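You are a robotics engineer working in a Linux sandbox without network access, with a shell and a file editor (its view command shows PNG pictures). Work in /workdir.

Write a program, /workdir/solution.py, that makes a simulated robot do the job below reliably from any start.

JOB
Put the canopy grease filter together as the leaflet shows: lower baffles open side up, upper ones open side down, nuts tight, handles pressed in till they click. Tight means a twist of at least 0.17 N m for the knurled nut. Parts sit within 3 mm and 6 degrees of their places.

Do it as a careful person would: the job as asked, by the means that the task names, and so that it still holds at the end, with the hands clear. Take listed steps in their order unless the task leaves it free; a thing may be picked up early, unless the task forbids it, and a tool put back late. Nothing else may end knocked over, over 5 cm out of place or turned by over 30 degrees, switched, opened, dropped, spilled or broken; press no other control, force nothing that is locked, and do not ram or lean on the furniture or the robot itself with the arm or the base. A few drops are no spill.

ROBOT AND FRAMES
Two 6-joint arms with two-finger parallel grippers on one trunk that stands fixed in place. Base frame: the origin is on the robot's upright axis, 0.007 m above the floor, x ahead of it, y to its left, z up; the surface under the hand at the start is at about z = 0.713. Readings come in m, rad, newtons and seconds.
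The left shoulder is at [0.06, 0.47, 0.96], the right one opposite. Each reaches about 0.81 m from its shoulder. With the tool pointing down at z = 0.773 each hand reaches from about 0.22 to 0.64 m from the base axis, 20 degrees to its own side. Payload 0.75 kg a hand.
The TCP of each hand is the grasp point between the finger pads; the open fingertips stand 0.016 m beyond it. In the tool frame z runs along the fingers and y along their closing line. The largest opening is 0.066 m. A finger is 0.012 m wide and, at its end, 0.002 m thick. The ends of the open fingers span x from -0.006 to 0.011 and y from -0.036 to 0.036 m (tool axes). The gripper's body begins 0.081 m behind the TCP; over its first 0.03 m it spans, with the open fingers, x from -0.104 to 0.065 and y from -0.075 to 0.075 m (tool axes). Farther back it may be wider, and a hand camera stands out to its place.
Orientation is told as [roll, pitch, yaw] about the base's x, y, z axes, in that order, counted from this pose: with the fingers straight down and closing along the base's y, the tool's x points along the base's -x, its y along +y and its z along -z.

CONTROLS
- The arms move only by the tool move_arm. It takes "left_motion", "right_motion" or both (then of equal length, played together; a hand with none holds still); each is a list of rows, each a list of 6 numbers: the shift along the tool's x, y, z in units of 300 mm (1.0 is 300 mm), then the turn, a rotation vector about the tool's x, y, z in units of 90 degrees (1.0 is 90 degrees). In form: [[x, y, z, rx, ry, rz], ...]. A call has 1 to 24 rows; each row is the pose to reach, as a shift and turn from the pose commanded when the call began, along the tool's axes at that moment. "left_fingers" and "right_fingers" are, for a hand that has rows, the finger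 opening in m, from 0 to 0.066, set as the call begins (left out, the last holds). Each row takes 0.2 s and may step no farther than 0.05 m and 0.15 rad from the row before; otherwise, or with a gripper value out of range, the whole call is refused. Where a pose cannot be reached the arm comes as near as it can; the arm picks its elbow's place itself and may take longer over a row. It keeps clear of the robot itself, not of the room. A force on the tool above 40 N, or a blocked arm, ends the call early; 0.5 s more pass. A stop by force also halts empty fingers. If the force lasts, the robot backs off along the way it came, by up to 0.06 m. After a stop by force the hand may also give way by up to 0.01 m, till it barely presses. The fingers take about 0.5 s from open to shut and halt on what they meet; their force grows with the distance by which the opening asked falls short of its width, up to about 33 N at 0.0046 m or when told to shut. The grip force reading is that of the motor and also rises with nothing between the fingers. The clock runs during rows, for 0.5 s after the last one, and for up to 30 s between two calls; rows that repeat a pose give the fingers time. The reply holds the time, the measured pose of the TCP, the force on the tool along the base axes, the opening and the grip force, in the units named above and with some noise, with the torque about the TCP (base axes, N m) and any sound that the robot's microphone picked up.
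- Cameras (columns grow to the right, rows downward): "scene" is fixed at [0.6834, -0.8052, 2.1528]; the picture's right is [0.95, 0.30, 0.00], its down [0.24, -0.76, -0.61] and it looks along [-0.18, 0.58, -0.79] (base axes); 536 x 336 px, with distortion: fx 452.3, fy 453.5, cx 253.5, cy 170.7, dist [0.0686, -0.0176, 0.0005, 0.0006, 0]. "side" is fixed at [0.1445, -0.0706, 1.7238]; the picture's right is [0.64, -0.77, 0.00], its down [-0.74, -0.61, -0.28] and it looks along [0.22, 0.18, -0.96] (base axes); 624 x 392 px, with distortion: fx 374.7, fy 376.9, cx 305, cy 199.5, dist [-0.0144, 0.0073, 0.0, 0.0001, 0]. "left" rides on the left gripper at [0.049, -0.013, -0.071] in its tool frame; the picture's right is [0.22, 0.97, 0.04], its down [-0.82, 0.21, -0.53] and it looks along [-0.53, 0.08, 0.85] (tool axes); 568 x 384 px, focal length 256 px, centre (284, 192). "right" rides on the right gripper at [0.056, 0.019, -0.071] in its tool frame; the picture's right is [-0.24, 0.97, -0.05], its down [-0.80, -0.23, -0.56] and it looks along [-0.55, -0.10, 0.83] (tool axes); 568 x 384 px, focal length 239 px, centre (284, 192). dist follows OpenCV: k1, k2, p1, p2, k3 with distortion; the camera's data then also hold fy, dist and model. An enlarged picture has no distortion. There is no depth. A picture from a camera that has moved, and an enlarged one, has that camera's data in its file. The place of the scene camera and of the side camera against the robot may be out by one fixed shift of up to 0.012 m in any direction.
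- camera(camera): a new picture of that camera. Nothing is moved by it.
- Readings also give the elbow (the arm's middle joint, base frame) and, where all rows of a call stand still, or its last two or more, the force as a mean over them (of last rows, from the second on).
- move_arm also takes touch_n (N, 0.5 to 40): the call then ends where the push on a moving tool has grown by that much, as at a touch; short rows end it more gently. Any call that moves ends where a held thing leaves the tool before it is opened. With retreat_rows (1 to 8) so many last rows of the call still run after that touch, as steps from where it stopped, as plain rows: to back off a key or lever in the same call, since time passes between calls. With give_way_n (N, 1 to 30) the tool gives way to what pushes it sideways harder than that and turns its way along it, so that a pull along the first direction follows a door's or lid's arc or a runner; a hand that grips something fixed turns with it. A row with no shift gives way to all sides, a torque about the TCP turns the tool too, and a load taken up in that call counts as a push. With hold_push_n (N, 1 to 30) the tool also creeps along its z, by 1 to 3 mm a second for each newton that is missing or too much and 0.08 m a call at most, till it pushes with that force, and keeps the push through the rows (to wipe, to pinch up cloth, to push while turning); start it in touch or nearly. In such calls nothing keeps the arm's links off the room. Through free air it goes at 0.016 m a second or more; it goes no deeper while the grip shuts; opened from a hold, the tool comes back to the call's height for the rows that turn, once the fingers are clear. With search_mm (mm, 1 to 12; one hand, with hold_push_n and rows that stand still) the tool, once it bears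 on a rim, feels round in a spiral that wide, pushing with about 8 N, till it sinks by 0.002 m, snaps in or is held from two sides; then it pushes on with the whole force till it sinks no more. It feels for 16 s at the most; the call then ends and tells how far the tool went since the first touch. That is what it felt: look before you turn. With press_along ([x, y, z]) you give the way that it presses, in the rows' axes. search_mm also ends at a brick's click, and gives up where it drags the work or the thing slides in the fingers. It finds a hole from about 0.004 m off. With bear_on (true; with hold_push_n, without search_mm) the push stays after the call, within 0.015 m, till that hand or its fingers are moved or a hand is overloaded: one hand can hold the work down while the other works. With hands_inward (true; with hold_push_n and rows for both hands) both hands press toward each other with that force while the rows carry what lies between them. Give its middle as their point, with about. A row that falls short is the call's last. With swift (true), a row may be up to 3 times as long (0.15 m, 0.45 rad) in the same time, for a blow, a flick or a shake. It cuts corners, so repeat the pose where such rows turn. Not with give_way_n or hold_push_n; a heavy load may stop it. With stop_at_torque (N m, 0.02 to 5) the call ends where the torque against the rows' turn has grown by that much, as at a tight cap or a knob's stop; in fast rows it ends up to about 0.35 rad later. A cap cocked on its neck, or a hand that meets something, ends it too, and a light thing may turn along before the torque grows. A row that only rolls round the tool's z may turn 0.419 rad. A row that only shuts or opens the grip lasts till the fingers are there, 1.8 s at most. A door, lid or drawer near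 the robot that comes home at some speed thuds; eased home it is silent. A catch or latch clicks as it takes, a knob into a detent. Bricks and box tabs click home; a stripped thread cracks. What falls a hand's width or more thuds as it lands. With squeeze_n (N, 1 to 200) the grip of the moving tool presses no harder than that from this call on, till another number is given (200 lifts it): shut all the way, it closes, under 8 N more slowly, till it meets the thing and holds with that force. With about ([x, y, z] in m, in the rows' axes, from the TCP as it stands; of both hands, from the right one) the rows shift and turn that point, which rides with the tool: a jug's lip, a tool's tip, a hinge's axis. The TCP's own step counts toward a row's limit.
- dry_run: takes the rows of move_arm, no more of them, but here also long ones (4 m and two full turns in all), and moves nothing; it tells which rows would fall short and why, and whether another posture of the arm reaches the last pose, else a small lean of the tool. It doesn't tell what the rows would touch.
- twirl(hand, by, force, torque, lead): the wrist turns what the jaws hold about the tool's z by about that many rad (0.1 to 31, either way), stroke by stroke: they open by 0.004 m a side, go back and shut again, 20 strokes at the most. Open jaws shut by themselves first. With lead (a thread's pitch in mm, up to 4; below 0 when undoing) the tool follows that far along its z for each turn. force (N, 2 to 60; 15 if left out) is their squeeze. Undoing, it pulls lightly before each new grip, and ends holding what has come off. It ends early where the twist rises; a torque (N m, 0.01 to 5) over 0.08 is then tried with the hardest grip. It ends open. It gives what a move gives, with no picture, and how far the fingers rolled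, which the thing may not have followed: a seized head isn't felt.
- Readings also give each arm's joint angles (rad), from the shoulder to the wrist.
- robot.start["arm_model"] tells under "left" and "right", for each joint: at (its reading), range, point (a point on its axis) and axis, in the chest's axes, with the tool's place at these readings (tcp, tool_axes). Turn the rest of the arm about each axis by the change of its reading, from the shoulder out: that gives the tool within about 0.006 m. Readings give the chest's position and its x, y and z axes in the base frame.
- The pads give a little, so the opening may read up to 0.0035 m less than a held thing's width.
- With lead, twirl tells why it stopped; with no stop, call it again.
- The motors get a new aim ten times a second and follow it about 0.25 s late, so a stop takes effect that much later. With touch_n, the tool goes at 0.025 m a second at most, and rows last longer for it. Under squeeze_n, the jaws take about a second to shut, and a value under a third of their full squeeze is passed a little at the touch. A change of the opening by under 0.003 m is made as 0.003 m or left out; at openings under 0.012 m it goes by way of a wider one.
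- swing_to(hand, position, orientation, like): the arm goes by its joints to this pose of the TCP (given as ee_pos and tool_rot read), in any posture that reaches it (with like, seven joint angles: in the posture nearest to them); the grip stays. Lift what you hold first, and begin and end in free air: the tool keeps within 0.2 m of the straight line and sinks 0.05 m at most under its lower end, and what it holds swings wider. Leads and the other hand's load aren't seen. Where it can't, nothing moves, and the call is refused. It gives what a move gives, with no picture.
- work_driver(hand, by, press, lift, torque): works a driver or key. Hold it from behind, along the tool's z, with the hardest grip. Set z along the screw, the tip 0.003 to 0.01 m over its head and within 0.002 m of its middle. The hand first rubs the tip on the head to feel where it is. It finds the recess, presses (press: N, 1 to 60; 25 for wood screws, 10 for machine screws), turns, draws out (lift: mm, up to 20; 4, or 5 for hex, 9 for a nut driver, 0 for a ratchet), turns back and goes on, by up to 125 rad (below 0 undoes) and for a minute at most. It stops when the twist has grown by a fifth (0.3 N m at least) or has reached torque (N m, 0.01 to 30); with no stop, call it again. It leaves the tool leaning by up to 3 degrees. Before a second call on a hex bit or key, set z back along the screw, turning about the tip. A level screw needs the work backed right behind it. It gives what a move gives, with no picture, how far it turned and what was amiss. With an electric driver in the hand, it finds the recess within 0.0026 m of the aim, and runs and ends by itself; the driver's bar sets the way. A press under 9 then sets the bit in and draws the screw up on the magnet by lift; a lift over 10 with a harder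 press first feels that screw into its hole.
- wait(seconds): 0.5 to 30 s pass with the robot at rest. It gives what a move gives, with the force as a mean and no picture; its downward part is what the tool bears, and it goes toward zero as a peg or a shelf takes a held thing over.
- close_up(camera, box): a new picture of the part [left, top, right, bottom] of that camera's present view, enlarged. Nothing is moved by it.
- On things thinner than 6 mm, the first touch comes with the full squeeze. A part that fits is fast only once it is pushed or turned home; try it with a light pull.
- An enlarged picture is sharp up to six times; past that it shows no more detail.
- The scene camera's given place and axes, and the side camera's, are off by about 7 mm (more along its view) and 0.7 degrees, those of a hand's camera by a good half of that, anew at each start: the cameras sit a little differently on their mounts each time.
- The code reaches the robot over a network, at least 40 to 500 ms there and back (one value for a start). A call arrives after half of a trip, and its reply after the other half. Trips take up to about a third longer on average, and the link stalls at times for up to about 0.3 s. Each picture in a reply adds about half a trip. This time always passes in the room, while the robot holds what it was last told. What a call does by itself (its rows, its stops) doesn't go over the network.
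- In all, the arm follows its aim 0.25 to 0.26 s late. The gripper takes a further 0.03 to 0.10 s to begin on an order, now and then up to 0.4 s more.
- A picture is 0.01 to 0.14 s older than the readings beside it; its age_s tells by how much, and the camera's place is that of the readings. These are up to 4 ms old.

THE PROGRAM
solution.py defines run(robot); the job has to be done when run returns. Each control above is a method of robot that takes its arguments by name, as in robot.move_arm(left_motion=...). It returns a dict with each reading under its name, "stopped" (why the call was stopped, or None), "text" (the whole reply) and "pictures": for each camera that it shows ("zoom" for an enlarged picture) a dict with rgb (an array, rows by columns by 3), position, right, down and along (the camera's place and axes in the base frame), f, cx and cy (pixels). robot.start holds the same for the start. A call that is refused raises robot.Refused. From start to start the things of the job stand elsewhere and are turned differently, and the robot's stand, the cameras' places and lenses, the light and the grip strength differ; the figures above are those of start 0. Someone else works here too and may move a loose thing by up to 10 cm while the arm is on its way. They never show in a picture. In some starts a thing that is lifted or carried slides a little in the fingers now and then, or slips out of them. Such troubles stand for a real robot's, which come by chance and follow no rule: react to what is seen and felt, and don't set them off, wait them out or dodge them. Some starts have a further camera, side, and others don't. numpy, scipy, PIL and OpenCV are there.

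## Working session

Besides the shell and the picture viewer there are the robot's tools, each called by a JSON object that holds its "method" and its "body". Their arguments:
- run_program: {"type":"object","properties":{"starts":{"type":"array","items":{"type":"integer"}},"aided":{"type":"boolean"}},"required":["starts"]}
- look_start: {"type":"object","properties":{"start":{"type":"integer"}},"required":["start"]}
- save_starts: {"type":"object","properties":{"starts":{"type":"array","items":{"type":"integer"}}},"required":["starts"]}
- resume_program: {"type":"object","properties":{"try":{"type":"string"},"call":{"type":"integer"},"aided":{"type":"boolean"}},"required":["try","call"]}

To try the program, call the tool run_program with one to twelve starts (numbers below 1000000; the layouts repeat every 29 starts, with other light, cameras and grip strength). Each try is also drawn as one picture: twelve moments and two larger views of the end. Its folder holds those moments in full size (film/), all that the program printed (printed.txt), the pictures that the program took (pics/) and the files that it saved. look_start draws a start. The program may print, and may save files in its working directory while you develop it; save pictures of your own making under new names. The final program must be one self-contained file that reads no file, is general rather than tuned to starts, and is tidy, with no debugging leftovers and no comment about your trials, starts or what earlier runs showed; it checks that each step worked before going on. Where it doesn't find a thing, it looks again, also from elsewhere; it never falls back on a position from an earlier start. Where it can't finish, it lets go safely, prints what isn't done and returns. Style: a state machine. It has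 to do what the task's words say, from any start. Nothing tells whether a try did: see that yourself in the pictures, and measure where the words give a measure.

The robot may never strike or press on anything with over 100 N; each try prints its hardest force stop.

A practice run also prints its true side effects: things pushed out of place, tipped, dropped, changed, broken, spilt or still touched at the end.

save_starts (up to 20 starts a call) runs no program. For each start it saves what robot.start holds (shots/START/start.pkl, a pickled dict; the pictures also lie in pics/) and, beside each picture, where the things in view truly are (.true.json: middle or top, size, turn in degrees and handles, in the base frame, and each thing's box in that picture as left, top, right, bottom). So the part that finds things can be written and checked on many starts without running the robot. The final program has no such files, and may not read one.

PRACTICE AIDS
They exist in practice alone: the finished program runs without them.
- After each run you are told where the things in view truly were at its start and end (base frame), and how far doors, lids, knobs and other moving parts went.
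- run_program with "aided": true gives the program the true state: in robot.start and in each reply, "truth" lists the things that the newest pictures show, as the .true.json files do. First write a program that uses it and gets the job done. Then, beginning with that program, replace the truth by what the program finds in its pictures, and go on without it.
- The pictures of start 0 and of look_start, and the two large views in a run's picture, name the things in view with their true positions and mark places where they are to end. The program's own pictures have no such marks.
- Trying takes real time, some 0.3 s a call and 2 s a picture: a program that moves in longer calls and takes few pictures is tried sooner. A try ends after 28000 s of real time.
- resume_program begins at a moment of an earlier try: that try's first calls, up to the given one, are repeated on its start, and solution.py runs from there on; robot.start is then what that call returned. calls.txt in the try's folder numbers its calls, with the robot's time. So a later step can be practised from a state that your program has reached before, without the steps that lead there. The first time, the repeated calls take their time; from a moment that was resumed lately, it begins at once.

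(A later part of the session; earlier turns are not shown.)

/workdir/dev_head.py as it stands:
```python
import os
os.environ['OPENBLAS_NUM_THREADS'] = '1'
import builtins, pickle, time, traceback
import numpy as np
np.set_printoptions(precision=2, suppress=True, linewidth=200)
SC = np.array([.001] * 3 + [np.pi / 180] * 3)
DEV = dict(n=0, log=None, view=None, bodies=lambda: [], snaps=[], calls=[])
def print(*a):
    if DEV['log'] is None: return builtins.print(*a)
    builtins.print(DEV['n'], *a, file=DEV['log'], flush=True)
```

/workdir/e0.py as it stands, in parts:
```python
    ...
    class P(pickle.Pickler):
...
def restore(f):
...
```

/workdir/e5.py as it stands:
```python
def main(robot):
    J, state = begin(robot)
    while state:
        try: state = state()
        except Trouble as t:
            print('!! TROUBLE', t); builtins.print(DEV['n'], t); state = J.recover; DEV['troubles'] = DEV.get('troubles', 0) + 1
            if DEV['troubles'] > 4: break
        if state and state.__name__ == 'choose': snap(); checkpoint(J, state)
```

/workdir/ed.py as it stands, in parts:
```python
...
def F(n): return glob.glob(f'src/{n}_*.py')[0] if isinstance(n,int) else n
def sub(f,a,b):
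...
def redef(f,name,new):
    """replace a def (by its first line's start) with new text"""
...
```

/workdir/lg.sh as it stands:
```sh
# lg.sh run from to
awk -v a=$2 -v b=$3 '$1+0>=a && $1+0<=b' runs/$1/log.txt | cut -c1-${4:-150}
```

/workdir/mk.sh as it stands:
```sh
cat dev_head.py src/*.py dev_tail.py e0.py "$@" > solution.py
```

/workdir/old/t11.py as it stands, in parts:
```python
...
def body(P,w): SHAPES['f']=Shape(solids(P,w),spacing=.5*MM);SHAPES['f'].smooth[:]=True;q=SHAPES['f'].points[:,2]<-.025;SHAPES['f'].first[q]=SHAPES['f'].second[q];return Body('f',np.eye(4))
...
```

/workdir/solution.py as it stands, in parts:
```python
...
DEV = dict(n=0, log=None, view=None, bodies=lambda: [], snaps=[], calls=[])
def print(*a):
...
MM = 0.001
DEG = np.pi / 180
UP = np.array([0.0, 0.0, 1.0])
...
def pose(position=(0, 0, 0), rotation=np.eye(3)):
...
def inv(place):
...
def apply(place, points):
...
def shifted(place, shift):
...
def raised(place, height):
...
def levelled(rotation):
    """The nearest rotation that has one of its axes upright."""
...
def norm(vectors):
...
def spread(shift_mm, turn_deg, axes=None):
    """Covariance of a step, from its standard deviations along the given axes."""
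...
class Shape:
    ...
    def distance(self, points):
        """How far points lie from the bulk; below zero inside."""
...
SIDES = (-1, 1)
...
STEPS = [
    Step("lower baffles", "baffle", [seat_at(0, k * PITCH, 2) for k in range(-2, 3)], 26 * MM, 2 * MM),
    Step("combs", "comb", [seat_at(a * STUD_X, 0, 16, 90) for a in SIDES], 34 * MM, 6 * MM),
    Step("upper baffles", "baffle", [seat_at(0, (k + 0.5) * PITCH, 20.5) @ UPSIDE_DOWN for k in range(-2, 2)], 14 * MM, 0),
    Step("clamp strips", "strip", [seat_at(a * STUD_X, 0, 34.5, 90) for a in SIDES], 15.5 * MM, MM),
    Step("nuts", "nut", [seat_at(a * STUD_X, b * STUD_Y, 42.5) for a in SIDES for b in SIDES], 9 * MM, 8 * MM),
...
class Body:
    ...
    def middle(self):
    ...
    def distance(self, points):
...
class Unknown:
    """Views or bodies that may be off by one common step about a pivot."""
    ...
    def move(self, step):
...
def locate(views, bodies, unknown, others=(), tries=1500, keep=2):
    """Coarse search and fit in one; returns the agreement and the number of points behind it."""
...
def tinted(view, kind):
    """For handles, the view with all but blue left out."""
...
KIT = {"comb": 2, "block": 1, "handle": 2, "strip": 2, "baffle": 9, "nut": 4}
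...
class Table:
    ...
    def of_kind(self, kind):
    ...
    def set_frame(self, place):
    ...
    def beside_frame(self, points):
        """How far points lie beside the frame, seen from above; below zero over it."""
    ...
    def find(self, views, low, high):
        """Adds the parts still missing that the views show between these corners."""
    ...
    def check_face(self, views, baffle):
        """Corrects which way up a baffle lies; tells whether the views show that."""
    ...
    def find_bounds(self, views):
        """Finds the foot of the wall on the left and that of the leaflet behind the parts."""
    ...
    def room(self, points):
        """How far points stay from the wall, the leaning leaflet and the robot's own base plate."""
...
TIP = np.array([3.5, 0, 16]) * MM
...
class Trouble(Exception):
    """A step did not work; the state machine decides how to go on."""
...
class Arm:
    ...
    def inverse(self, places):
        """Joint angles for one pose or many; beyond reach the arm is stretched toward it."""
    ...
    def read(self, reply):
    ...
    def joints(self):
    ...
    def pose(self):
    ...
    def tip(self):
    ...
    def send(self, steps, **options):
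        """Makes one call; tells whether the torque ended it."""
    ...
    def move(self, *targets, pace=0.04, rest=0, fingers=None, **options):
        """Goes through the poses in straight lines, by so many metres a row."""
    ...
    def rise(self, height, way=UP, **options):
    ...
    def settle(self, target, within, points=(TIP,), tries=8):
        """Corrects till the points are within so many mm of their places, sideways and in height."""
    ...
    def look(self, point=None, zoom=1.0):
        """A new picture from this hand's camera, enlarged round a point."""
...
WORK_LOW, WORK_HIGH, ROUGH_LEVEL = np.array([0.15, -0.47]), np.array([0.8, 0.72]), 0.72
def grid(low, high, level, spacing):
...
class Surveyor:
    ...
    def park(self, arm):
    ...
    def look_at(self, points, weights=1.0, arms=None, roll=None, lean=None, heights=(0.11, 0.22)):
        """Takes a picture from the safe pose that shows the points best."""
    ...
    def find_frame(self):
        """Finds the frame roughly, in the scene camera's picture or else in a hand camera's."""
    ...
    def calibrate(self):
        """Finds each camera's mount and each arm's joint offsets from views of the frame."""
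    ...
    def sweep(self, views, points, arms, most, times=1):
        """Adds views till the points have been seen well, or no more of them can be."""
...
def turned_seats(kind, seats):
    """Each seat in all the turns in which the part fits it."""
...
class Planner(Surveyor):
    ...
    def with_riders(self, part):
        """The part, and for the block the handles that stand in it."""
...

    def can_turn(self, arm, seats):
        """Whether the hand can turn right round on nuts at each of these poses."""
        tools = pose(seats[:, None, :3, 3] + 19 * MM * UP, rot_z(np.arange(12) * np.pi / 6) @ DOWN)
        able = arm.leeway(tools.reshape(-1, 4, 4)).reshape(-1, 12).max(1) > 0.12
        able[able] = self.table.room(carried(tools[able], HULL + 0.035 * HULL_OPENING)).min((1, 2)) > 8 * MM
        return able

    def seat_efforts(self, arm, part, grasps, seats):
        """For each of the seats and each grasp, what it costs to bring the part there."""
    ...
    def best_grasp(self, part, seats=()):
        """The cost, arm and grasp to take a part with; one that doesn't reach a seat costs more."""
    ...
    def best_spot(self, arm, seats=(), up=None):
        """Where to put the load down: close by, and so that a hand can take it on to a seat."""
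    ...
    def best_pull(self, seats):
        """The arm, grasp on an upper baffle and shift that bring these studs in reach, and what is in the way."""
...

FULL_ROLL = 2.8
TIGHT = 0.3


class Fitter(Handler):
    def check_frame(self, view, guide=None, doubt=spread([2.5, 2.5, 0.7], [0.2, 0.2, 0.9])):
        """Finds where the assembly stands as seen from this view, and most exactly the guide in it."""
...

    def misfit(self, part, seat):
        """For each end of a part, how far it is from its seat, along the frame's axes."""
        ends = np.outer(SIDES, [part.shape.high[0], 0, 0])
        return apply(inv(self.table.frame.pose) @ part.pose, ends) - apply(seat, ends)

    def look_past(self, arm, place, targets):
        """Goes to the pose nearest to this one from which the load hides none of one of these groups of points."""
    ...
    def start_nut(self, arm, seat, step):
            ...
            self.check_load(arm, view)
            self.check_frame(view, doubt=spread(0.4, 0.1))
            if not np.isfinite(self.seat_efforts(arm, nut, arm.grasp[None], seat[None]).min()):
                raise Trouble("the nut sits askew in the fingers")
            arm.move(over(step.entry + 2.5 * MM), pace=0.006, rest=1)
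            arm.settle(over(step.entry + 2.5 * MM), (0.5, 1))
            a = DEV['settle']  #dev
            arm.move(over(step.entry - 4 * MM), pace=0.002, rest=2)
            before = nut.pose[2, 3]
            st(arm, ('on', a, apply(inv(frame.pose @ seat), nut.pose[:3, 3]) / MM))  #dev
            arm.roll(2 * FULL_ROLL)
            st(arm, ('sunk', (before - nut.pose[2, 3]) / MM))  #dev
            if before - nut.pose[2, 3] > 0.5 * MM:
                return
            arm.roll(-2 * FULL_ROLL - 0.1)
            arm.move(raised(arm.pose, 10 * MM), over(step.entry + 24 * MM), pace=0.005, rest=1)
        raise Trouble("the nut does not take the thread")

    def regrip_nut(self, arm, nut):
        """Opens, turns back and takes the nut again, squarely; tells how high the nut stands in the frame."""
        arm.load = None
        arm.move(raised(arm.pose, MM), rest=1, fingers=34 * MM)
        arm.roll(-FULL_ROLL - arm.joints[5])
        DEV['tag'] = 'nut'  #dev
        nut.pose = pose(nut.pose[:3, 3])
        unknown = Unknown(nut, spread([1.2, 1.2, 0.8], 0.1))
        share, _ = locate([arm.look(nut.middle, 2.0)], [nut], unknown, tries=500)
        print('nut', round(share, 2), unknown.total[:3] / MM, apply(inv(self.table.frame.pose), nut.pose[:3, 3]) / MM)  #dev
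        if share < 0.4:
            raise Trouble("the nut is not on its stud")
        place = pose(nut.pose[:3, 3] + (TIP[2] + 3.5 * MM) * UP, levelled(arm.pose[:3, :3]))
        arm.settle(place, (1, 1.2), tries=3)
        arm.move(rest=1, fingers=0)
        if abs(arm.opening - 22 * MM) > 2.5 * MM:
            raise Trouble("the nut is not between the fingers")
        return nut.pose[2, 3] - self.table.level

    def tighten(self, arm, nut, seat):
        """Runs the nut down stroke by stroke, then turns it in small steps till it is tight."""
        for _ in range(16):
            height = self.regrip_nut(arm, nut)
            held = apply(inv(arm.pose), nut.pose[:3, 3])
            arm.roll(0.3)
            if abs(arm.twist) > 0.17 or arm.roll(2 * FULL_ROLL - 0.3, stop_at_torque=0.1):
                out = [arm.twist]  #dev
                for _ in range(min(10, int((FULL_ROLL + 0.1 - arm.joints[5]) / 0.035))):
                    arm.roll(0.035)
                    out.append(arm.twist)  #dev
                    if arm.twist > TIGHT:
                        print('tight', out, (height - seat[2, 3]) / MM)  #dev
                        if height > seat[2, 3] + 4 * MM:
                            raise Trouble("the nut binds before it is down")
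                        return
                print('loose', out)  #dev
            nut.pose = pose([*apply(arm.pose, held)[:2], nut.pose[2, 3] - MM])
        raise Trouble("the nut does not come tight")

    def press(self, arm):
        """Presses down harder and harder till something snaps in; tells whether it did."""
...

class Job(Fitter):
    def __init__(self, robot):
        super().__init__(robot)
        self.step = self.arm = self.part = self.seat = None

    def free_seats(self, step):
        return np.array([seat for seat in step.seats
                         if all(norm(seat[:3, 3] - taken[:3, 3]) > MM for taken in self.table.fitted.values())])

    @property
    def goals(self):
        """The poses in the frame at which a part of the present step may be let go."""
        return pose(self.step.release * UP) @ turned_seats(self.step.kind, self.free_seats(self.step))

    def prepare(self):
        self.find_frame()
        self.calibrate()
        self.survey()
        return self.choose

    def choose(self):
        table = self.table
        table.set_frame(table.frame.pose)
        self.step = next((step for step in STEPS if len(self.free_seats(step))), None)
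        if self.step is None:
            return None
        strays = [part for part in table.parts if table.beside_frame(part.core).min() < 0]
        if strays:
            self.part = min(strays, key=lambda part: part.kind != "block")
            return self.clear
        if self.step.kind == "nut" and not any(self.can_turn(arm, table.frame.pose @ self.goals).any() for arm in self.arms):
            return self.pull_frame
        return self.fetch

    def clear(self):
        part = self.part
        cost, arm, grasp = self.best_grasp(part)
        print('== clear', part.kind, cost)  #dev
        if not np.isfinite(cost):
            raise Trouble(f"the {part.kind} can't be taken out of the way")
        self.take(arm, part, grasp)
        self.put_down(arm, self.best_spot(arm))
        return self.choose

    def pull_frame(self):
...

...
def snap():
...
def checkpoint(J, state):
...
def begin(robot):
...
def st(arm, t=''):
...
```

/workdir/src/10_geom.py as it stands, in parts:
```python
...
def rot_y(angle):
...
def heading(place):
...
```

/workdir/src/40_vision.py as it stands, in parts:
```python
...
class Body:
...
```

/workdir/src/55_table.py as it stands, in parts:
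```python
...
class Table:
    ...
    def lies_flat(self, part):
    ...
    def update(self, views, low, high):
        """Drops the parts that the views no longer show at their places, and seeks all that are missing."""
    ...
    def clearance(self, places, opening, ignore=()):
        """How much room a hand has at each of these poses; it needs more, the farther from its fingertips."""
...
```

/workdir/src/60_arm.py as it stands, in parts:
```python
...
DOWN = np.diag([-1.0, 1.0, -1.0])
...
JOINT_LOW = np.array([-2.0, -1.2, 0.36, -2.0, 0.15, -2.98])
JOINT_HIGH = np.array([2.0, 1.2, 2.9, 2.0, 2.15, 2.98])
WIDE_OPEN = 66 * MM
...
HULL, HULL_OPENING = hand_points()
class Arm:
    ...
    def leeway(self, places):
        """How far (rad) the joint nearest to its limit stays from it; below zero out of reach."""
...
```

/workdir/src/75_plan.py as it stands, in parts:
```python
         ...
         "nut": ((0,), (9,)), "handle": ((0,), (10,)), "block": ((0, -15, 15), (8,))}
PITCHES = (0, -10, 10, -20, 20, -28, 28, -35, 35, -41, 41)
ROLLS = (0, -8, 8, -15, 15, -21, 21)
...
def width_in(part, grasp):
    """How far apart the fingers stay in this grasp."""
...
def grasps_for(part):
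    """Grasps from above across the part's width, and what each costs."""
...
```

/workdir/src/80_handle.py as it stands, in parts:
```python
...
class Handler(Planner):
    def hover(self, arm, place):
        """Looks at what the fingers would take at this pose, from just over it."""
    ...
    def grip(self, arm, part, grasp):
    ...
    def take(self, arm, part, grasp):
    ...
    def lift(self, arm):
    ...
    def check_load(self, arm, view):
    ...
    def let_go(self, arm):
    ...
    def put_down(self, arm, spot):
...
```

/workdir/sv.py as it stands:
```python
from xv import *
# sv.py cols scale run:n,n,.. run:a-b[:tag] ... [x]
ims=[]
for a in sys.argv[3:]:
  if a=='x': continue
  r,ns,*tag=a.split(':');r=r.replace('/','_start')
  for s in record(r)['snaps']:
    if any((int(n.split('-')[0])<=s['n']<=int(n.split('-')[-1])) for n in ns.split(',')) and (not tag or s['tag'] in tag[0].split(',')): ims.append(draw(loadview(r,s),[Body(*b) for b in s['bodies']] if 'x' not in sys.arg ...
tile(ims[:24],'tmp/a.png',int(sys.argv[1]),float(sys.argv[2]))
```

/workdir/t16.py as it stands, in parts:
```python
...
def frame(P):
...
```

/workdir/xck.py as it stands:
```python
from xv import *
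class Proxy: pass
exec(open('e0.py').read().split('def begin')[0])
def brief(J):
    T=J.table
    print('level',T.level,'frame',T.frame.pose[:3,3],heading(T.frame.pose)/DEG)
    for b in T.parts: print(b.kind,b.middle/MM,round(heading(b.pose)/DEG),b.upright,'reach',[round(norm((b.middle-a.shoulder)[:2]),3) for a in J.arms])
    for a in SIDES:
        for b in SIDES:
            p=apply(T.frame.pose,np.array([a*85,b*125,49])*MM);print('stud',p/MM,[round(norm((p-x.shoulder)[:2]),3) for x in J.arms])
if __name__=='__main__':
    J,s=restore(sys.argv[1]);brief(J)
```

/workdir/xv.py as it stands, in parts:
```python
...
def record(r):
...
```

```bash
cd /workdir && grep -c "def unload" src/80_handle.py && cat > /tmp/p2.py <<'EOF'
from ed import *
sub(85,'''FULL_ROLL = 2.8
TIGHT = 0.3
''','''FULL_ROLL = 2.8
THREAD_PITCH = 1 * MM
TIGHT = 0.17
''')
redef(85,'misfit','''
    def misfit(self, part, seat):
        """For each end of a part, how far it is from its seat, along the frame's axes."""
        ends = np.outer(SIDES, [part.shape.high[0] * (part.kind != "nut"), 0, 0])
        return apply(inv(self.table.frame.pose) @ part.pose, ends) - apply(seat, ends)
''')
sub(85,'''            before = nut.pose[2, 3]
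            st(arm, ('on', a, apply(inv(frame.pose @ seat), nut.pose[:3, 3]) / MM))  #dev
            arm.roll(2 * FULL_ROLL)
            st(arm, ('sunk', (before - nut.pose[2, 3]) / MM))  #dev
            if before - nut.pose[2, 3] > 0.5 * MM:
                return
''','''            print('on', a, self.misfit(nut, seat)[0] / MM)  #dev
            arm.roll(2 * FULL_ROLL)
            print('rolled', self.misfit(nut, seat)[0] / MM)  #dev
            DEV['tag'] = 'in'  #dev
            view = arm.look(nut.middle, 1.5)
            self.check_load(arm, view)
            self.check_frame(view)
            print('seen', self.misfit(nut, seat)[0] / MM)  #dev
            *aside, height = self.misfit(nut, seat)[0]
            if norm(aside) < 2 * MM and height < step.entry:
                return
''')
redef(85,'regrip_nut','''
    def regrip_nut(self, arm, nut):
        """Turns the open hand back and takes the nut again, squarely."""
        arm.roll(-FULL_ROLL - arm.joints[5])
        DEV['tag'] = 'nut'  #dev
        nut.pose = pose(nut.pose[:3, 3])
        unknown = Unknown(nut, spread([1.5, 1.5, 0.8], 0.1))
        share, _ = locate([arm.look(nut.middle, 2.0)], [nut], unknown, tries=500)
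        print('nut', round(share, 2), unknown.total[:3] / MM, apply(inv(self.table.frame.pose), nut.pose[:3, 3]) / MM)  #dev
        if share < 0.4:
            raise Trouble("the nut is not on its stud")
        arm.settle(pose(nut.pose[:3, 3] + (TIP[2] + 3.5 * MM) * UP, levelled(arm.pose[:3, :3])), (1, 1.2), tries=3)
        arm.move(rest=1, fingers=0)
        if abs(arm.opening - 22 * MM) > 2.5 * MM:
            raise Trouble("the nut is not between the fingers")

    def pull_tight(self, arm, friction):
        """Turns on in small steps; tells whether the twist has risen well past what is asked."""
        twists = []
        while arm.joints[5] < FULL_ROLL + 0.1 and len(twists) < 20:
            arm.roll(0.035)
            twists.append(arm.twist - friction)
            if twists[-1] > 1.6 * TIGHT or sum(twist > 1.2 * TIGHT for twist in twists) > 4:
                print('tight', np.array(twists), friction)  #dev
                return True
        print('loose', np.array(twists), friction)  #dev
        return False
''')
redef(85,'tighten','''
    def tighten(self, arm, nut, seat):
        """Runs the nut down stroke by stroke, slowly toward the end, and pulls it tight."""
        arm.load, frictions = None, []
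        for _ in range(16):
            arm.move(raised(arm.pose, MM), rest=1, fingers=34 * MM)
            self.regrip_nut(arm, nut)
            turns_left = self.misfit(nut, seat)[0, 2] / THREAD_PITCH
            held = apply(inv(arm.pose), nut.pose[:3, 3])
            arm.roll(0.2)
            frictions.append(arm.twist)
            friction = np.clip(np.median(frictions), 0.05, 0.15)
            if arm.twist > friction + 0.08 or arm.roll(2 * FULL_ROLL - 0.2, 0.4 if turns_left > 2.5 else 0.12, stop_at_torque=0.1):
                if turns_left > 4:
                    raise Trouble("the nut binds before it is down")
                if self.pull_tight(arm, friction):
                    return
            nut.pose = pose([*apply(arm.pose, held)[:2], nut.pose[2, 3] - 0.8 * THREAD_PITCH])
        raise Trouble("the nut does not come tight")
''')
redef(60,'roll','''
    def roll(self, angle, pace=0.4, **options):
        """Turns the tool about its own axis, by so many rad a row; tells whether the torque ended that."""
        calls = int(abs(angle) / pace / 24) + 1
        step = angle / calls * np.eye(6)[5]
        for _ in range(calls):
            self.sought = self.sought + step
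            if self.send(np.linspace(0, step, int(abs(step[5]) / pace) + 2)[1:], **options):
                return True
        return False
''')
s=open(F(90)).read()
s=s[:s.index('class Job')]+'''class Job(Fitter):
    def __init__(self, robot):
        super().__init__(robot)
        self.step = self.arm = self.part = self.seat = None
        self.setbacks = self.moves = 0

    def free_seats(self, step):
        return np.array([seat for seat in step.seats
                         if all(norm(seat[:3, 3] - taken[:3, 3]) > MM for taken in self.table.fitted.values())])

    @property
    def goals(self):
        """The poses in the frame at which a part of the present step may be let go."""
        return pose(self.step.release * UP) @ turned_seats(self.step.kind, self.free_seats(self.step))

    def entered_seat(self, part):
        """The free seat in which a part lies, or into which it only has to be turned or pressed."""
        allowance = self.step.entry if part.kind in ("nut", "handle") else 2.5 * MM
        for seat in turned_seats(part.kind, self.free_seats(self.step)):
            misfit = self.misfit(part, seat)
            if norm(misfit[:, :2]).max() < 3 * MM and misfit[:, 2].max() < allowance and part.pose[2, 2] * seat[2, 2] > 0.98:
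                return seat
        return None

    def prepare(self):
        self.find_frame()
        self.calibrate()
        self.survey()
        return self.choose

    def choose(self):
        table = self.table
        table.set_frame(table.frame.pose)
        self.step = next((step for step in STEPS if len(self.free_seats(step))), None)
        self.moves += 1
        if self.step is None or self.moves > 30:
            return self.finish
        for part in table.of_kind(self.step.kind):
            if self.entered_seat(part) is not None:
                self.part, self.seat = part, self.entered_seat(part)
                return self.regrip if part.kind in ("nut", "handle") else self.tick_off
        strays = [part for part in table.parts if table.beside_frame(part.core).min() < 0]
        if strays and not any(map(self.wanted, strays)):
            self.part = min(strays, key=lambda part: part.kind != "block")
            return self.clear
        if self.step.kind == "nut" and not any(self.can_turn(arm, table.frame.pose @ self.goals).any() for arm in self.arms):
            return self.pull_frame
        parts = list(filter(self.wanted, strays or table.parts))
        if not parts:
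            raise Trouble(f"there is no part left for the {self.step.name}")
        costs = [self.best_grasp(part, self.goals)[0] + 20 * bool(self.piled_on(part))
                 + 10 * (part.kind == "handle" and part.upright) for part in parts]
        self.part = parts[np.argmin(costs)]
        return self.fetch if min(costs) < 20 else self.make_room

    def wanted(self, part):
        return part.kind == self.step.kind and (part.kind != "baffle" or part.upright == (self.step.seats[0][2, 2] > 0))

    def make_room(self):
        self.part = self.obstacle(self.part)
        return self.clear

    def clear(self):
        cost, arm, grasp = self.best_grasp(self.part)
        print('== clear', self.part.kind, cost)  #dev
        if self.piled_on(self.part) or not np.isfinite(cost):
            self.part = self.obstacle(self.part)
            cost, arm, grasp = self.best_grasp(self.part)
        self.take(arm, self.part, grasp)
        self.lift(arm)
        self.put_down(arm, self.best_spot(arm))
        return self.choose

    def pull_frame(self):
        table = self.table
        arm, baffle, grasp, shift, in_the_way = self.best_pull(self.free_seats(self.step))
        print('== pull', arm.name, shift / MM, [p.kind for p in in_the_way])  #dev
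        if in_the_way:
            self.part = min(in_the_way, key=lambda part: part.kind != "block")
            return self.clear
        self.part = table.frame
        self.check_frame(self.hover(arm, baffle.pose @ grasp))
        self.grip(arm, baffle, grasp)
        start = arm.pose
        arm.move(shifted(start, shift - MM * UP), pace=0.006, rest=1)
        table.set_frame(arm.pose @ inv(start) @ table.frame.pose)
        self.let_go(arm)
        self.check_frame(self.look_at(table.frame.skin, arms=[arm]), doubt=spread([3, 3, 0.7], [0.2, 0.2, 3]))
        return self.choose

    def fetch(self):
        cost, self.arm, grasp = self.best_grasp(self.part, self.goals)
        print('== fetch', self.step.name, round(cost, 2), self.arm.name, self.part.middle[:2], apply(grasp, TIP) / MM, grasp[:3, 2])  #dev
        self.take(self.arm, self.part, grasp)
        self.lift(self.arm)
        return self.bring

    def bring(self):
        arm, step, goals = self.arm, self.step, self.goals
        places = self.table.frame.pose @ goals
        cost = self.seat_efforts(arm, arm.load, arm.grasp[None], goals)[:, 0]
        cost += 0.1 * np.abs(arm.inverse(places @ arm.grasp) - arm.joints).max(1)
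        cost += 3 * norm(places[:, :3, 3] - arm.tip) if step.kind == "nut" else -0.5 * norm(places[:, :3, 3] - arm.shoulder)
        if not np.isfinite(cost.min()):
            self.put_down(arm, self.best_spot(arm, goals))
            return self.choose
        self.seat = raised(goals[cost.argmin()], -step.release)
        {"baffle": self.lay_baffle, "nut": self.start_nut}.get(step.kind, self.thread_on)(arm, self.seat, step)
        if step.kind == "nut" or step.kind == "handle" and abs(apply(arm.grasp, TIP)[0]) < 15 * MM:
            return self.fasten
        self.let_go(arm)
        return self.inspect

    def inspect(self):
        """Looks how the part lies that was just let go in the frame."""
        part, table = self.part, self.table
        DEV['tag'] = 'inspect'  #dev
        view = self.arm.look()
        self.check_frame(view)
        part.pose = table.frame.pose @ self.seat
        unknown = Unknown(part, spread([0.5, 0.5, 2], [2, 0.7, 0.2], part.pose[:3, :3]))
        share, _ = locate([tinted(view, part.kind)], [part], unknown, table.bodies, 500)
        print('inspect', round(share, 2), _, self.misfit(part, self.seat).ravel() / MM, part.pose[2, 1] / DEG)  #dev
        if share < 0.45 or self.entered_seat(part) is None:
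            raise Trouble(f"the {part.kind} does not lie in its seat")
        return self.regrip if part.kind == "handle" else self.tick_off

    def regrip(self):
        """Takes hold of a nut or handle that stands in its seat but isn't fast yet."""
        part = self.part
        cost, self.arm, grasp = self.best_grasp(part, self.seat[None])
        if not np.isfinite(cost):
            raise Trouble(f"the {part.kind} can't be reached in its seat")
        self.take(self.arm, part, grasp)
        return self.fasten

    def fasten(self):
        if self.part.kind == "nut":
            self.tighten(self.arm, self.part, self.seat)
        elif not self.press(self.arm):
            raise Trouble("the handle does not click")
        self.let_go(self.arm)
        return self.tick_off

    def tick_off(self):
        self.table.parts.remove(self.part)
        self.table.fitted[self.part] = self.seat
        self.setbacks = self.moves = 0
        return self.choose

    def after(self, trouble):
        """The state to go on with when a step has not worked."""
        print(f"Setback: {trouble}")
        self.setbacks += 1
        if self.setbacks > MOST_SETBACKS + 3:
            return self.report
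        return self.free_hands if self.table.area is not None or self.setbacks > 3 else self.prepare

    def free_hands(self):
        for arm in self.arms:
            if arm.load and self.entered_seat(arm.load) is None:
                arm.rise(15 * MM)
                try:
                    spot = self.best_spot(arm)
                except Trouble:
                    self.unload(arm)
                else:
                    self.put_down(arm, spot)
            elif arm.tip[2] < self.table.level + 0.1:
                self.let_go(arm)
        return self.review if self.setbacks <= MOST_SETBACKS and self.table.area is not None else self.finish

    def review(self):
        """Looks anew at how things lie, round the last part worked on and then ever farther out."""
        table, views, part = self.table, [], self.part or self.table.frame
        if part in table.parts:
            table.parts.remove(part)
        points = grid(WORK_LOW + 0.04, WORK_HIGH - [0.08, 0.04], table.level + 0.02, 0.03)
        points = points[table.room(points) > 0]
        apart = norm((points[:, None] - part.skin)[..., :2]).min(1)
        DEV['tag'] = 'review'  #dev
        for reach in (0.05, 0.13, 0.25, 1, 1)[min(self.setbacks // 2, 3):]:
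            near = points[apart < apart.min() + reach]
            self.sweep(views, near, self.arms, 5 + int(5 * reach), 2.5)
            print('review', reach, len(views))  #dev
            table.update(views, near.min(0)[:2] - 0.06, near.max(0)[:2] + 0.06)
            if not any(map(table.missing, KIT)):
                break
        self.check_faces(views)
        return self.choose

    def finish(self):
        for arm in self.arms:
            self.park(arm)
        return self.report

    def report(self):
        undone = [f"{len(self.free_seats(step))} of the {step.name}" for step in STEPS if len(self.free_seats(step))]
        print("Not done: " + ", ".join(undone) if undone else "The filter is put together.")
'''
s=s.replace('class Job','MOST_SETBACKS = 8\n\n\nclass Job')
open(F(90),'w').write(s)
redef(70,'survey','''
    def check_faces(self, views):
        """Makes sure which way up the loose baffles lie, from more views if that doesn't tally with the leaflet."""
        table = self.table
        for attempt in range(4):
            unsure = [baffle for baffle in table.of_kind("baffle") if not table.check_face(views, baffle)]
            if attempt == 3 or sum(body.kind == "baffle" and body.upright for body in table.bodies) == len(STEPS[0].seats):
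                return
            views += [self.look_at(baffle.core) for baffle in unsure or table.of_kind("baffle")]

    def survey(self):
        """Looks over the table till the whole kit is found."""
        table = self.table
        points = grid(WORK_LOW + 0.04, WORK_HIGH - [0.08, 0.04], table.level, 0.035)
        self.sweep(self.views, points[points[:, 1] < 0], [self.right], 7)
        self.sweep(self.views, points[points[:, 1] > 0], [self.left], 7)
        for attempt in range(6):
            table.find(self.views, WORK_LOW, WORK_HIGH, anyhow=attempt > 2)
            if not any(map(table.missing, KIT)):
                break
            self.sweep(self.views, points[table.room(points) > 0], self.arms, 4, 2 + attempt)
        table.find_bounds(self.views)
        self.check_faces(self.views)
''')
sub(75,'''    def can_turn(self''','''    def piled_on(self, part):
        """The loose parts that lie on this one."""
        return [other for other in self.table.parts if other not in self.with_riders(part) and not self.table.lies_flat(other)
                and part.distance(other.core - 8 * MM * UP).min() < min(MM, part.distance(other.core + 8 * MM * UP).min() - 4 * MM)]

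    def obstacle(self, part):
        """The loose part to clear away so that this one can be taken."""
        others = self.piled_on(part) or [other for other in self.table.near(part) if other in self.table.parts]
        for other in sorted(others, key=lambda other: other.distance(part.middle[None])[0]):
            if other not in self.with_riders(part) and not self.piled_on(other) and np.isfinite(self.best_grasp(other)[0]):
                return other
        raise Trouble(f"no hand can get at the {part.kind}")

    def can_turn(self''')
open('e5.py','w').write('''def main(robot):
    J, state = begin(robot)
    J.__dict__.setdefault('setbacks', 0); J.__dict__.setdefault('moves', 0); J.views = J.views or []
    out = []
    while state:
        try: state = state()
        except (Trouble, robot.Refused) as t:
            out.append('%d %s' % (DEV['n'], ('DROP ' + J.part.kind) if 'left the tool' in str(t) else str(t)[4:44])); state = J.after(t)
            if len(out) > 14 or J.setbacks > 4: state = J.report
        if state and state.__name__ in ('choose', 'review'): snap(); checkpoint(J, state)
    builtins.print('; '.join(out)); builtins.print('FITTED', len(J.table.fitted))
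''')
EOF
python /tmp/p2.py && sh mk.sh e5.py && python -c "
import ast;ast.parse(open('solution.py').read())" && python xck.py runs/015_start10/ck/552.pkl
```

```text
1
level 0.7232321973678019 frame [0.44 0.18 0.72] -7.798495750151934
block [597.19 189.62 728.39] -86 True reach [np.float64(0.606), np.float64(0.851)]
handle [615.66 190.78 744.09] 93 True reach [np.float64(0.622), np.float64(0.863)]
handle [579.75 188.59 744.15] -87 True reach [np.float64(0.591), np.float64(0.839)]
nut [581.72  57.9  729.4 ] -62 True reach [np.float64(0.665), np.float64(0.742)]
nut [598.15 282.23 729.21] 20 True reach [np.float64(0.57), np.float64(0.925)]
nut [654.79 267.25 729.35] 172 True reach [np.float64(0.628), np.float64(0.947)]
nut [633.87  46.53 729.43] 172 True reach [np.float64(0.713), np.float64(0.772)]
stud [333.73  69.46 773.85] [np.float64(0.485), np.float64(0.605)]
stud [367.65 317.14 773.17] [np.float64(0.344), np.float64(0.845)]
stud [502.16  46.39 774.27] [np.float64(0.612), np.float64(0.68)]
stud [536.08 294.08 773.6 ] [np.float64(0.508), np.float64(0.9)]
```

```bash
cd /workdir && cat > t29.py <<'EOF'
from xck import *
J,s=restore('runs/015_start10/ck/552.pkl');T=J.table
n=T.of_kind('nut')[-1];g,c=grasps_for(n);P=n.pose@g;a=J.left
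l=a.leeway(P);print(len(g),(l>0.02).sum(),l.max(),np.degrees(np.arccos(-P[l.argmax(),2,2])),a.inverse(P[l.argmax()]))
ok=l>0.02
if ok.any(): print(T.clearance(P[ok],.0224,[n])/MM)
print(T.leaflet[:3,3],heading(T.leaflet)/DEG,T.room(n.middle))
for p in (30,35,41,45,50,55,60):
    R=rot_y(-p*DEG)@DOWN
    r=np.arange(.5,.85,.002);Q=pose(np.c_[.06+r,0*r+.47,0*r+T.level+.005],R)@pose(-TIP);print(p,r[a.leeway(Q)>.02].max(),(apply(R4:=pose(rotation=R)@pose(-TIP),HULL)[:,2]/MM)[[0,2,4,20,40,-30]],apply(R4,HULL[HULL_OPENING[:,1]==0])[:,2].min())
EOF
python t29.py
```

```text
1464 10 0.04314929462963302 43.20410607078823 [-0.64  1.16  0.89  0.02  0.34  0.36]
[ -9.4   -1.78  -4.46  -6.46  -2.77 -11.01  -7.68  -9.1  -10.82 -10.09]
[0.68 0.17 0.72] -96.1109540855539 0.03232677483303363
30 0.6860000000000002 [ 2.5   0.01 -2.47  2.91 16.32 70.75] 0.03356793068761734
35 0.6980000000000002 [ 2.87  0.01 -2.84  2.12 15.59 64.26] 0.025259875221320904
41 0.7100000000000002 [ 3.28  0.02 -3.25  1.15 14.55 55.82] 0.015042120727042951
45 0.7160000000000002 [ 3.54  0.02 -3.5   0.5  13.77 49.85] 0.008131727983645302
50 0.7220000000000002 [ 3.83  0.02 -3.79 -0.32 12.7  42.05] -0.0005580082449970925Traceback (most recent call last):
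  File "/workdir/t29.py", line 10, in <module>
    r=np.arange(.5,.85,.002);Q=pose(np.c_[.06+r,0*r+.47,0*r+T.level+.005],R)@pose(-TIP);print(p,r[a.leeway(Q)>.02].max(),(apply(R4:=pose(rotation=R)@pose(-TIP),HULL)[:,2]/MM)[[0,2,4,20,40,-30]],apply(R4,HULL[HULL_OPENING[:,1]==0])[:,2].min())
                                                                                                ~~~~~~~~~~~~~~~~~~~~~~^^
    return umr_maximum(a, axis, None, out, keepdims, initial, where)
ValueError: zero-size array to reduction operation maximum which has no identity
```

```bash
cd /workdir && cat > t30.py <<'EOF'
from xck import *
S=pickle.load(open(sorted(glob.glob('shots/*/start.pkl'))[0],'rb'))
print([(j['at'],j['range']) for j in S['arm_model']['left']['joints']] if isinstance(S['arm_model']['left'],dict) and 'joints' in S['arm_model']['left'] else S['arm_model']['left'])
print(sorted(glob.glob('shots/*')))
sh=np.array([[.06,.47],[.06,-.47]])
for d in sorted(glob.glob('runs/01[123]_*'),key=lambda d:int(d.split('start')[1])%29):
    r=d.split('/')[1];R=record(r)
    if not R['data'] or 'bodies' not in R['data']: continue
    B=[Body(*b) for b in R['data']['bodies']]
    print(r,len(B),[(b.kind,round(float(norm(b.middle[:2]-sh).min()),3)) for b in B if norm(b.middle[:2]-sh).min()>.665])
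EOF
python t30.py
```

```text
{'at': [0.21502, -0.04782, 0.0, 1.89455, 0.00122, 1.30847, 0.21468], 'range': [[-3.05433, 3.05433], [-1.81514, 1.22173], [0.0, 0.0], [0.03491, 3.10669], [-3.05433, 3.05433], [-1.8326, 2.19911], [-3.05433, 3.05433]], 'point': [[0.06, 0.47, -0.048], [0.06, 0.47, 0.0], [0.06, 0.47, 0.0], [0.1041, 0.4604, 0.3025], [0.2921, 0.4193, 0.248], [0.3861, 0.3988, 0.2208], [0.3847, 0.3989, 0.116]], 'axis': [[0.0, 0.0, -1.0], [0.2134, 0.977, 0.0], [0.0, 0.0, 0.0], [0.2134, 0.977, 0.0], [-0.94, 0.2054, 0.2725], [0.2131, 0.977, -0.0011], [0.0136, -0.0018, 0.9999]], 'slides': [False, False, False, False, False, False, False], 'tcp': [0.3835, 0.3991, 0.021], 'tool_axes': [[-0.9999, -0.0006, 0.0128], [-0.0006, 1.0, 0.0018], [-0.0128, 0.0018, -0.9999]]}
['shots/0', 'shots/1', 'shots/10', 'shots/11', 'shots/12', 'shots/13', 'shots/14', 'shots/15', 'shots/16', 'shots/17', 'shots/18', 'shots/19', 'shots/2', 'shots/29', 'shots/290005', 'shots/3', 'shots/30', 'shots/31', 'shots/32', 'shots/33', 'shots/34', 'shots/35', 'shots/36', 'shots/37', 'shots/38', 'shots/4', 'shots/5', 'shots/58', 'shots/580006', 'shots/59', 'shots/6', 'shots/60', 'shots/63', 'shots/64', 'shots/7', 'shots/8', 'shots/87', 'shots/88', 'shots/9', 'shots/92']
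013_start29 21 []
013_start30 21 [('nut', 0.682)]
013_start31 21 [('nut', 0.695)]
013_start33 20 []
013_start34 20 [('comb', 0.671), ('nut', 0.705), ('nut', 0.682)]
013_start35 21 [('handle', 0.673), ('nut', 0.697)]
013_start37 21 [('comb', 0.674), ('nut', 0.698)]
013_start38 21 [('nut', 0.666)]
013_start39 21 [('nut', 0.712)]
013_start40 21 []
013_start46 21 []
```

```bash
cd /workdir && cat > /tmp/p3.py <<'EOF'
from ed import *
sub(60,'JOINT_HIGH = np.array([2.0, 1.2, 2.9','JOINT_HIGH = np.array([2.0, 1.23, 2.9')
sub(75,'-41, 41)','-41, 41, -45, 45, -48)')
redef(75,'obstacle','''
    def obstacle(self, part):
        """The loose part to clear away so that this one can be taken."""
        grasps = grasps_for(part)[0]
        places = (part.pose @ grasps)[np.any([arm.leeway(part.pose @ grasps) > 0.02 for arm in self.arms], 0)]

        def room_without(other):
            ignore = self.with_riders(part) + self.with_riders(other)
            return self.table.clearance(places, width_in(part, grasps[0]), ignore).max() - 0.01 * norm(other.middle - part.middle)

        others = [other for other in self.table.parts if other not in self.with_riders(part) and len(places)]
        for other in self.piled_on(part) or sorted(others, key=room_without)[:-4:-1]:
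            if not self.piled_on(other) and np.isfinite(self.best_grasp(other)[0]):
                return other
        raise Trouble(f"no hand can get at the {part.kind}")
''')
EOF
python /tmp/p3.py; cat > t29.py <<'EOF'
from xck import *
J,s=restore('runs/015_start10/ck/552.pkl');T=J.table
n=T.of_kind('nut')[-1];g,c=grasps_for(n);P=n.pose@g;a=J.left
l=a.leeway(P);ok=l>0.02
print(np.c_[l[ok],c[ok],np.degrees(np.arccos(-P[ok,2,2])),P[ok,2,0],T.clearance(P[ok],.0224,[n])/MM][np.argsort(c[ok])[:14]])
print(J.best_grasp(n)[0],J.obstacle(n).kind)
EOF
python t29.py
```

```text
[[  0.05   1.02  41.01  -0.66  -4.8 ]
 [  0.02   1.02  41.01  -0.66  -4.88]
 [  0.02   1.02  41.01   0.66 -11.47]
 [  0.08   1.23  45.01  -0.71 -11.32]
 [  0.04   1.23  45.01   0.71  -7.64]
 [  0.05   1.23  45.01   0.71  -7.57]
 [  0.05   1.23  45.01  -0.71 -10.97]
 [  0.04   1.23  45.01  -0.71  -4.37]
 [  0.06   1.4   48.01  -0.74  -7.87]
 [  0.03   1.4   48.01  -0.74  -6.53]
 [  0.06   1.4   48.01  -0.74  -6.51]
 [  0.04   1.8   41.64   0.65  -6.89]
 [  0.05   1.8   41.64  -0.65  -8.14]
 [  0.06   1.8   41.64  -0.65  -6.46]]
inf block
```

```bash
cd /workdir && rm -rf runs/011_* runs/012_* runs/014_* runs/016_* runs/017_* runs/018_* runs/021_* && sh mk.sh e5.py
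```

```text
(no output)
```

{"method": "run_program", "body": {"starts": [0,1,2,3,5,7,10,13]}}

```text
start 0: the program ran to its end; ended at 1149 s after 571 calls; force stops 0; side effects: none; picture: runs/024_start0/film.png
truly, at the start (base frame, m): 
truly, at the end (base frame, m): 
115 baffle does not lie in its seat; 282 baffle does not go in; 363 baffle does not go in; 440 baffle does not go in; 520 baffle does not go in; 571 baffle is not between the fingers
FITTED 3
calls 571 real 1271 cpu 222

start 1: the program ran to its end; ended at 1802 s after 973 calls; force stops 0; side effects: none; picture: runs/024_start1/film.png
truly, at the start (base frame, m): 
truly, at the end (base frame, m): filter frame middle [0.416, 0.168, 0.739], turned -97.0 degrees; baffle middle [0.417, 0.167, 0.724], turned -97.0 degrees; baffle middle [0.411, 0.119, 0.724], turned -97.0 degrees; baffle middle [0.422, 0.215, 0.724], turned -97.0 degrees; baffle middle [0.405, 0.072, 0.724], turned -97.0 degrees; baffle middle [0.427, 0.263, 0.724], turned -97.0 degrees; baffle middle [0.418, 0.192, 0.743], turned 83.0 degrees; baffle middle [0.408, 0.096, 0.743], turned 83.0 degrees; baffle middle [0.414, 0.144, 0.743], turned 83.0 degrees; baffle middle [0.424, 0.24, 0.743], turned 83.0 degrees; spacer comb middle [0.5, 0.158, 0.741], turned -97.0 degrees; clamp bar middle [0.596, 0.443, 0.717], turned -100.0 degrees; spacer comb middle [0.332, 0.179, 0.741], turned -97.0 degrees; clamp bar middle [0.635, 0.433, 0.717], turned -99.0 degrees; filter handle middle [0.564, 0.139, 0.736], turned 91.0 degrees; filter handle middle [0.684, 0.4, 0.719], turned -115.0 degrees
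63 baffle is not where it was; 385 baffle does not lie in its seat; 476 e is no part left for the upper baffles
FITTED 10
calls 973 real 1874 cpu 399

start 2: the program ran to its end; ended at 864 s after 395 calls; force stops 0; side effects: none; picture: runs/024_start2/film.png
truly, at the start (base frame, m): 
truly, at the end (base frame, m): 
234 baffle does not lie in its seat; 248 baffle is not where it was; 260 and can get at the baffle; 361 e is no part left for the lower baffles; 395 baffle is not where it was
FITTED 4
calls 395 real 1030 cpu 285

start 3: the program ran to its end; ended at 828 s after 399 calls; force stops 0; side effects: gf baffle2 is still touched; picture: runs/024_start3/film.png
truly, at the start (base frame, m): 
truly, at the end (base frame, m): 
81 baffle does not lie in its seat; 159 baffle does not go in; 237 baffle does not go in; 313 baffle does not go in; 399 baffle does not go in
FITTED 0
calls 399 real 838 cpu 144

start 5: the program ran to its end; ended at 837 s after 385 calls; force stops 0; side effects: none; picture: runs/024_start5/film.png
truly, at the start (base frame, m): 
truly, at the end (base frame, m): 
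98 baffle does not lie in its seat; 199 baffle does not go in; 236 DROP baffle; 317 baffle does not go in; 385 baffle is not where it was
FITTED 0
calls 385 real 896 cpu 156

start 7: the program ran to its end; ended at 1972 s after 1202 calls; force stops 4, the hardest at 44 N; side effects: gf nut2 is still touched; gf nut4 is still touched; picture: runs/024_start7/film.png
truly, at the start (base frame, m): 
truly, at the end (base frame, m): filter frame middle [0.39, 0.167, 0.753], turned -90.0 degrees; baffle middle [0.391, 0.119, 0.738], turned -90.0 degrees; baffle middle [0.391, 0.215, 0.738], turned 90.0 degrees; baffle middle [0.391, 0.167, 0.738], turned -90.0 degrees; baffle middle [0.39, 0.072, 0.738], turned 90.0 degrees; baffle middle [0.391, 0.263, 0.738], turned -90.0 degrees; baffle middle [0.391, 0.238, 0.757], turned 90.0 degrees; baffle middle [0.391, 0.143, 0.757], turned 90.0 degrees; baffle middle [0.39, 0.095, 0.757], turned 90.0 degrees; baffle middle [0.391, 0.19, 0.757], turned 90.0 degrees; spacer comb middle [0.306, 0.166, 0.755], turned -90.0 degrees; clamp bar middle [0.306, 0.166, 0.768], turned -90.0 degrees; spacer comb middle [0.475, 0.166, 0.755], turned -90.0 degrees; clamp bar middle [0.475, 0.166, 0.768], turned -90.0 degrees; filter handle middle [0.62, 0.43, 0.733], turned -93.0 degrees; filter handle middle [0.571, 0.15, 0.75], turned 60.0 degrees
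135 DROP baffle; 458 DROP strip; 483 frame is not where it was; 513 frame is not where it was; 897 DROP nut; 1018 left arm stopped in row 2 (left hand): t; 1081 right arm stopped in row 3 (right hand):; 1133 right arm stopped in row 2 (right hand):; 1202 left arm stopped in row 4 (left hand): t
FITTED 15
calls 1202 real 3133 cpu 326

start 10: the program ran to its end; ended at 1053 s after 639 calls; force stops 0; side effects: none; picture: runs/024_start10/film.png
truly, at the start (base frame, m): 
truly, at the end (base frame, m): 
118 baffle is not where it was; 226 baffle does not lie in its seat; 290 baffle is not where it was; 317 e is no part left for the lower baffles; 371 baffle is not where it was
FITTED 4
calls 639 real 1071 cpu 162

start 13: the program ran to its end; ended at 1793 s after 728 calls; force stops 0; side effects: none; picture: runs/024_start13/film.png
truly, at the start (base frame, m): 
truly, at the end (base frame, m): 
104 baffle does not lie in its seat; 275 baffle does not go in; 478 baffle does not go in; 566 baffle does not lie in its seat; 661 e is no part left for the lower baffles; 678 e is no part left for the lower baffles; 707 e is no part left for the lower baffles; 728 e is no part left for the lower baffles
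FITTED 4
calls 728 real 2056 cpu 689
```

```bash
cd /workdir && sh lg.sh 024_start3 60 128; python sv.py 4 0.6 024/3:60-110:over,in,inspect,pick
```

```text
61 comb 0.90 0.89 | 0.43
61 block 0.77 | 0.40
61 handle 0.82 0.66 | 0.38
61 strip 0.83 0.80 | 0.43
61 baffle 0.86 0.85 0.84 0.84 0.83 0.80 0.79 0.72 0.70 |
61 nut 0.90 0.89 0.86 0.86 | 0.55
61 bounds [(array([0.37, 0.63]), -3), (array([0.61, 0.17]), -93)]
61 == fetch lower baffles 0.84 left [0.31 0.01] [0.  0.  3.8] [ 0.  0. -1.]
63 confirm baffle 0.78 [-0.39 -0.86  0.53 -0.01 -0.02  0.05]
70 take left baffle room 13.0 (1, array([0.66, 0.19])) (2, array([0.81, 1.35])) w 29.1 33.0 [ 0.1   0.03 -1.34  0.2   0.05 -0.14]
72 load [0.61 0.54] 558 [-0.42 -0.02 -0.12 -0.26 -0.06  0.01]
74 load [0.61 0.56] 555 [-0.09 -0.02 -0.04 -0.25 -0.03  0.01]
74 frame 0.82 272 [ 0.9  -0.07 -0.67 -0.   -0.06  0.04] [ 0.06 -0.05 -0.06  0.   -0.02  0.01] [  0.82 270.  ]
77 lower (1, array([0.97, 0.84])) [-1.35 -0.51  4.06 -1.36 -0.73  3.12] 3.3
78 load [0.68 0.61] 552 [-0.29 -0.07 -0.01 -0.3   0.11 -0.01]
78    in [-1.37 -0.47  4.38 -1.37 -0.9   2.8 ]
81 frame 0.79 368 [-0.78 -0.14  0.18 -0.12 -0.15  0.12] [-0.08  0.02  0.02 -0.01 -0.04  0.02] [  0.79 365.  ]
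81 inspect 0.67 594 [-0.13 -0.42  3.17 -0.15 -0.8   1.02] -0.2703852040382111
81 Setback: the baffle does not lie in its seat
94 review 0.05 5
94 follow 0.77 [-0.01 -0.13  0.03  0.17  0.19 -0.14]
94 found baffle [478.34 321.14  44.6 ] -93 [-0.1  -0.99 -0.06]
94 baffle 0.64 | 0.40
107 flip [0.48 0.32 0.76] [0.54]
123 == fetch lower baffles 1.14 left [ 0.34 -0.05] [0.  0.  3.8] [ 0.47  0.   -0.88]
125 confirm baffle 0.71 [-1.39 -0.19  0.88  0.09  0.09 -0.2 ]
```

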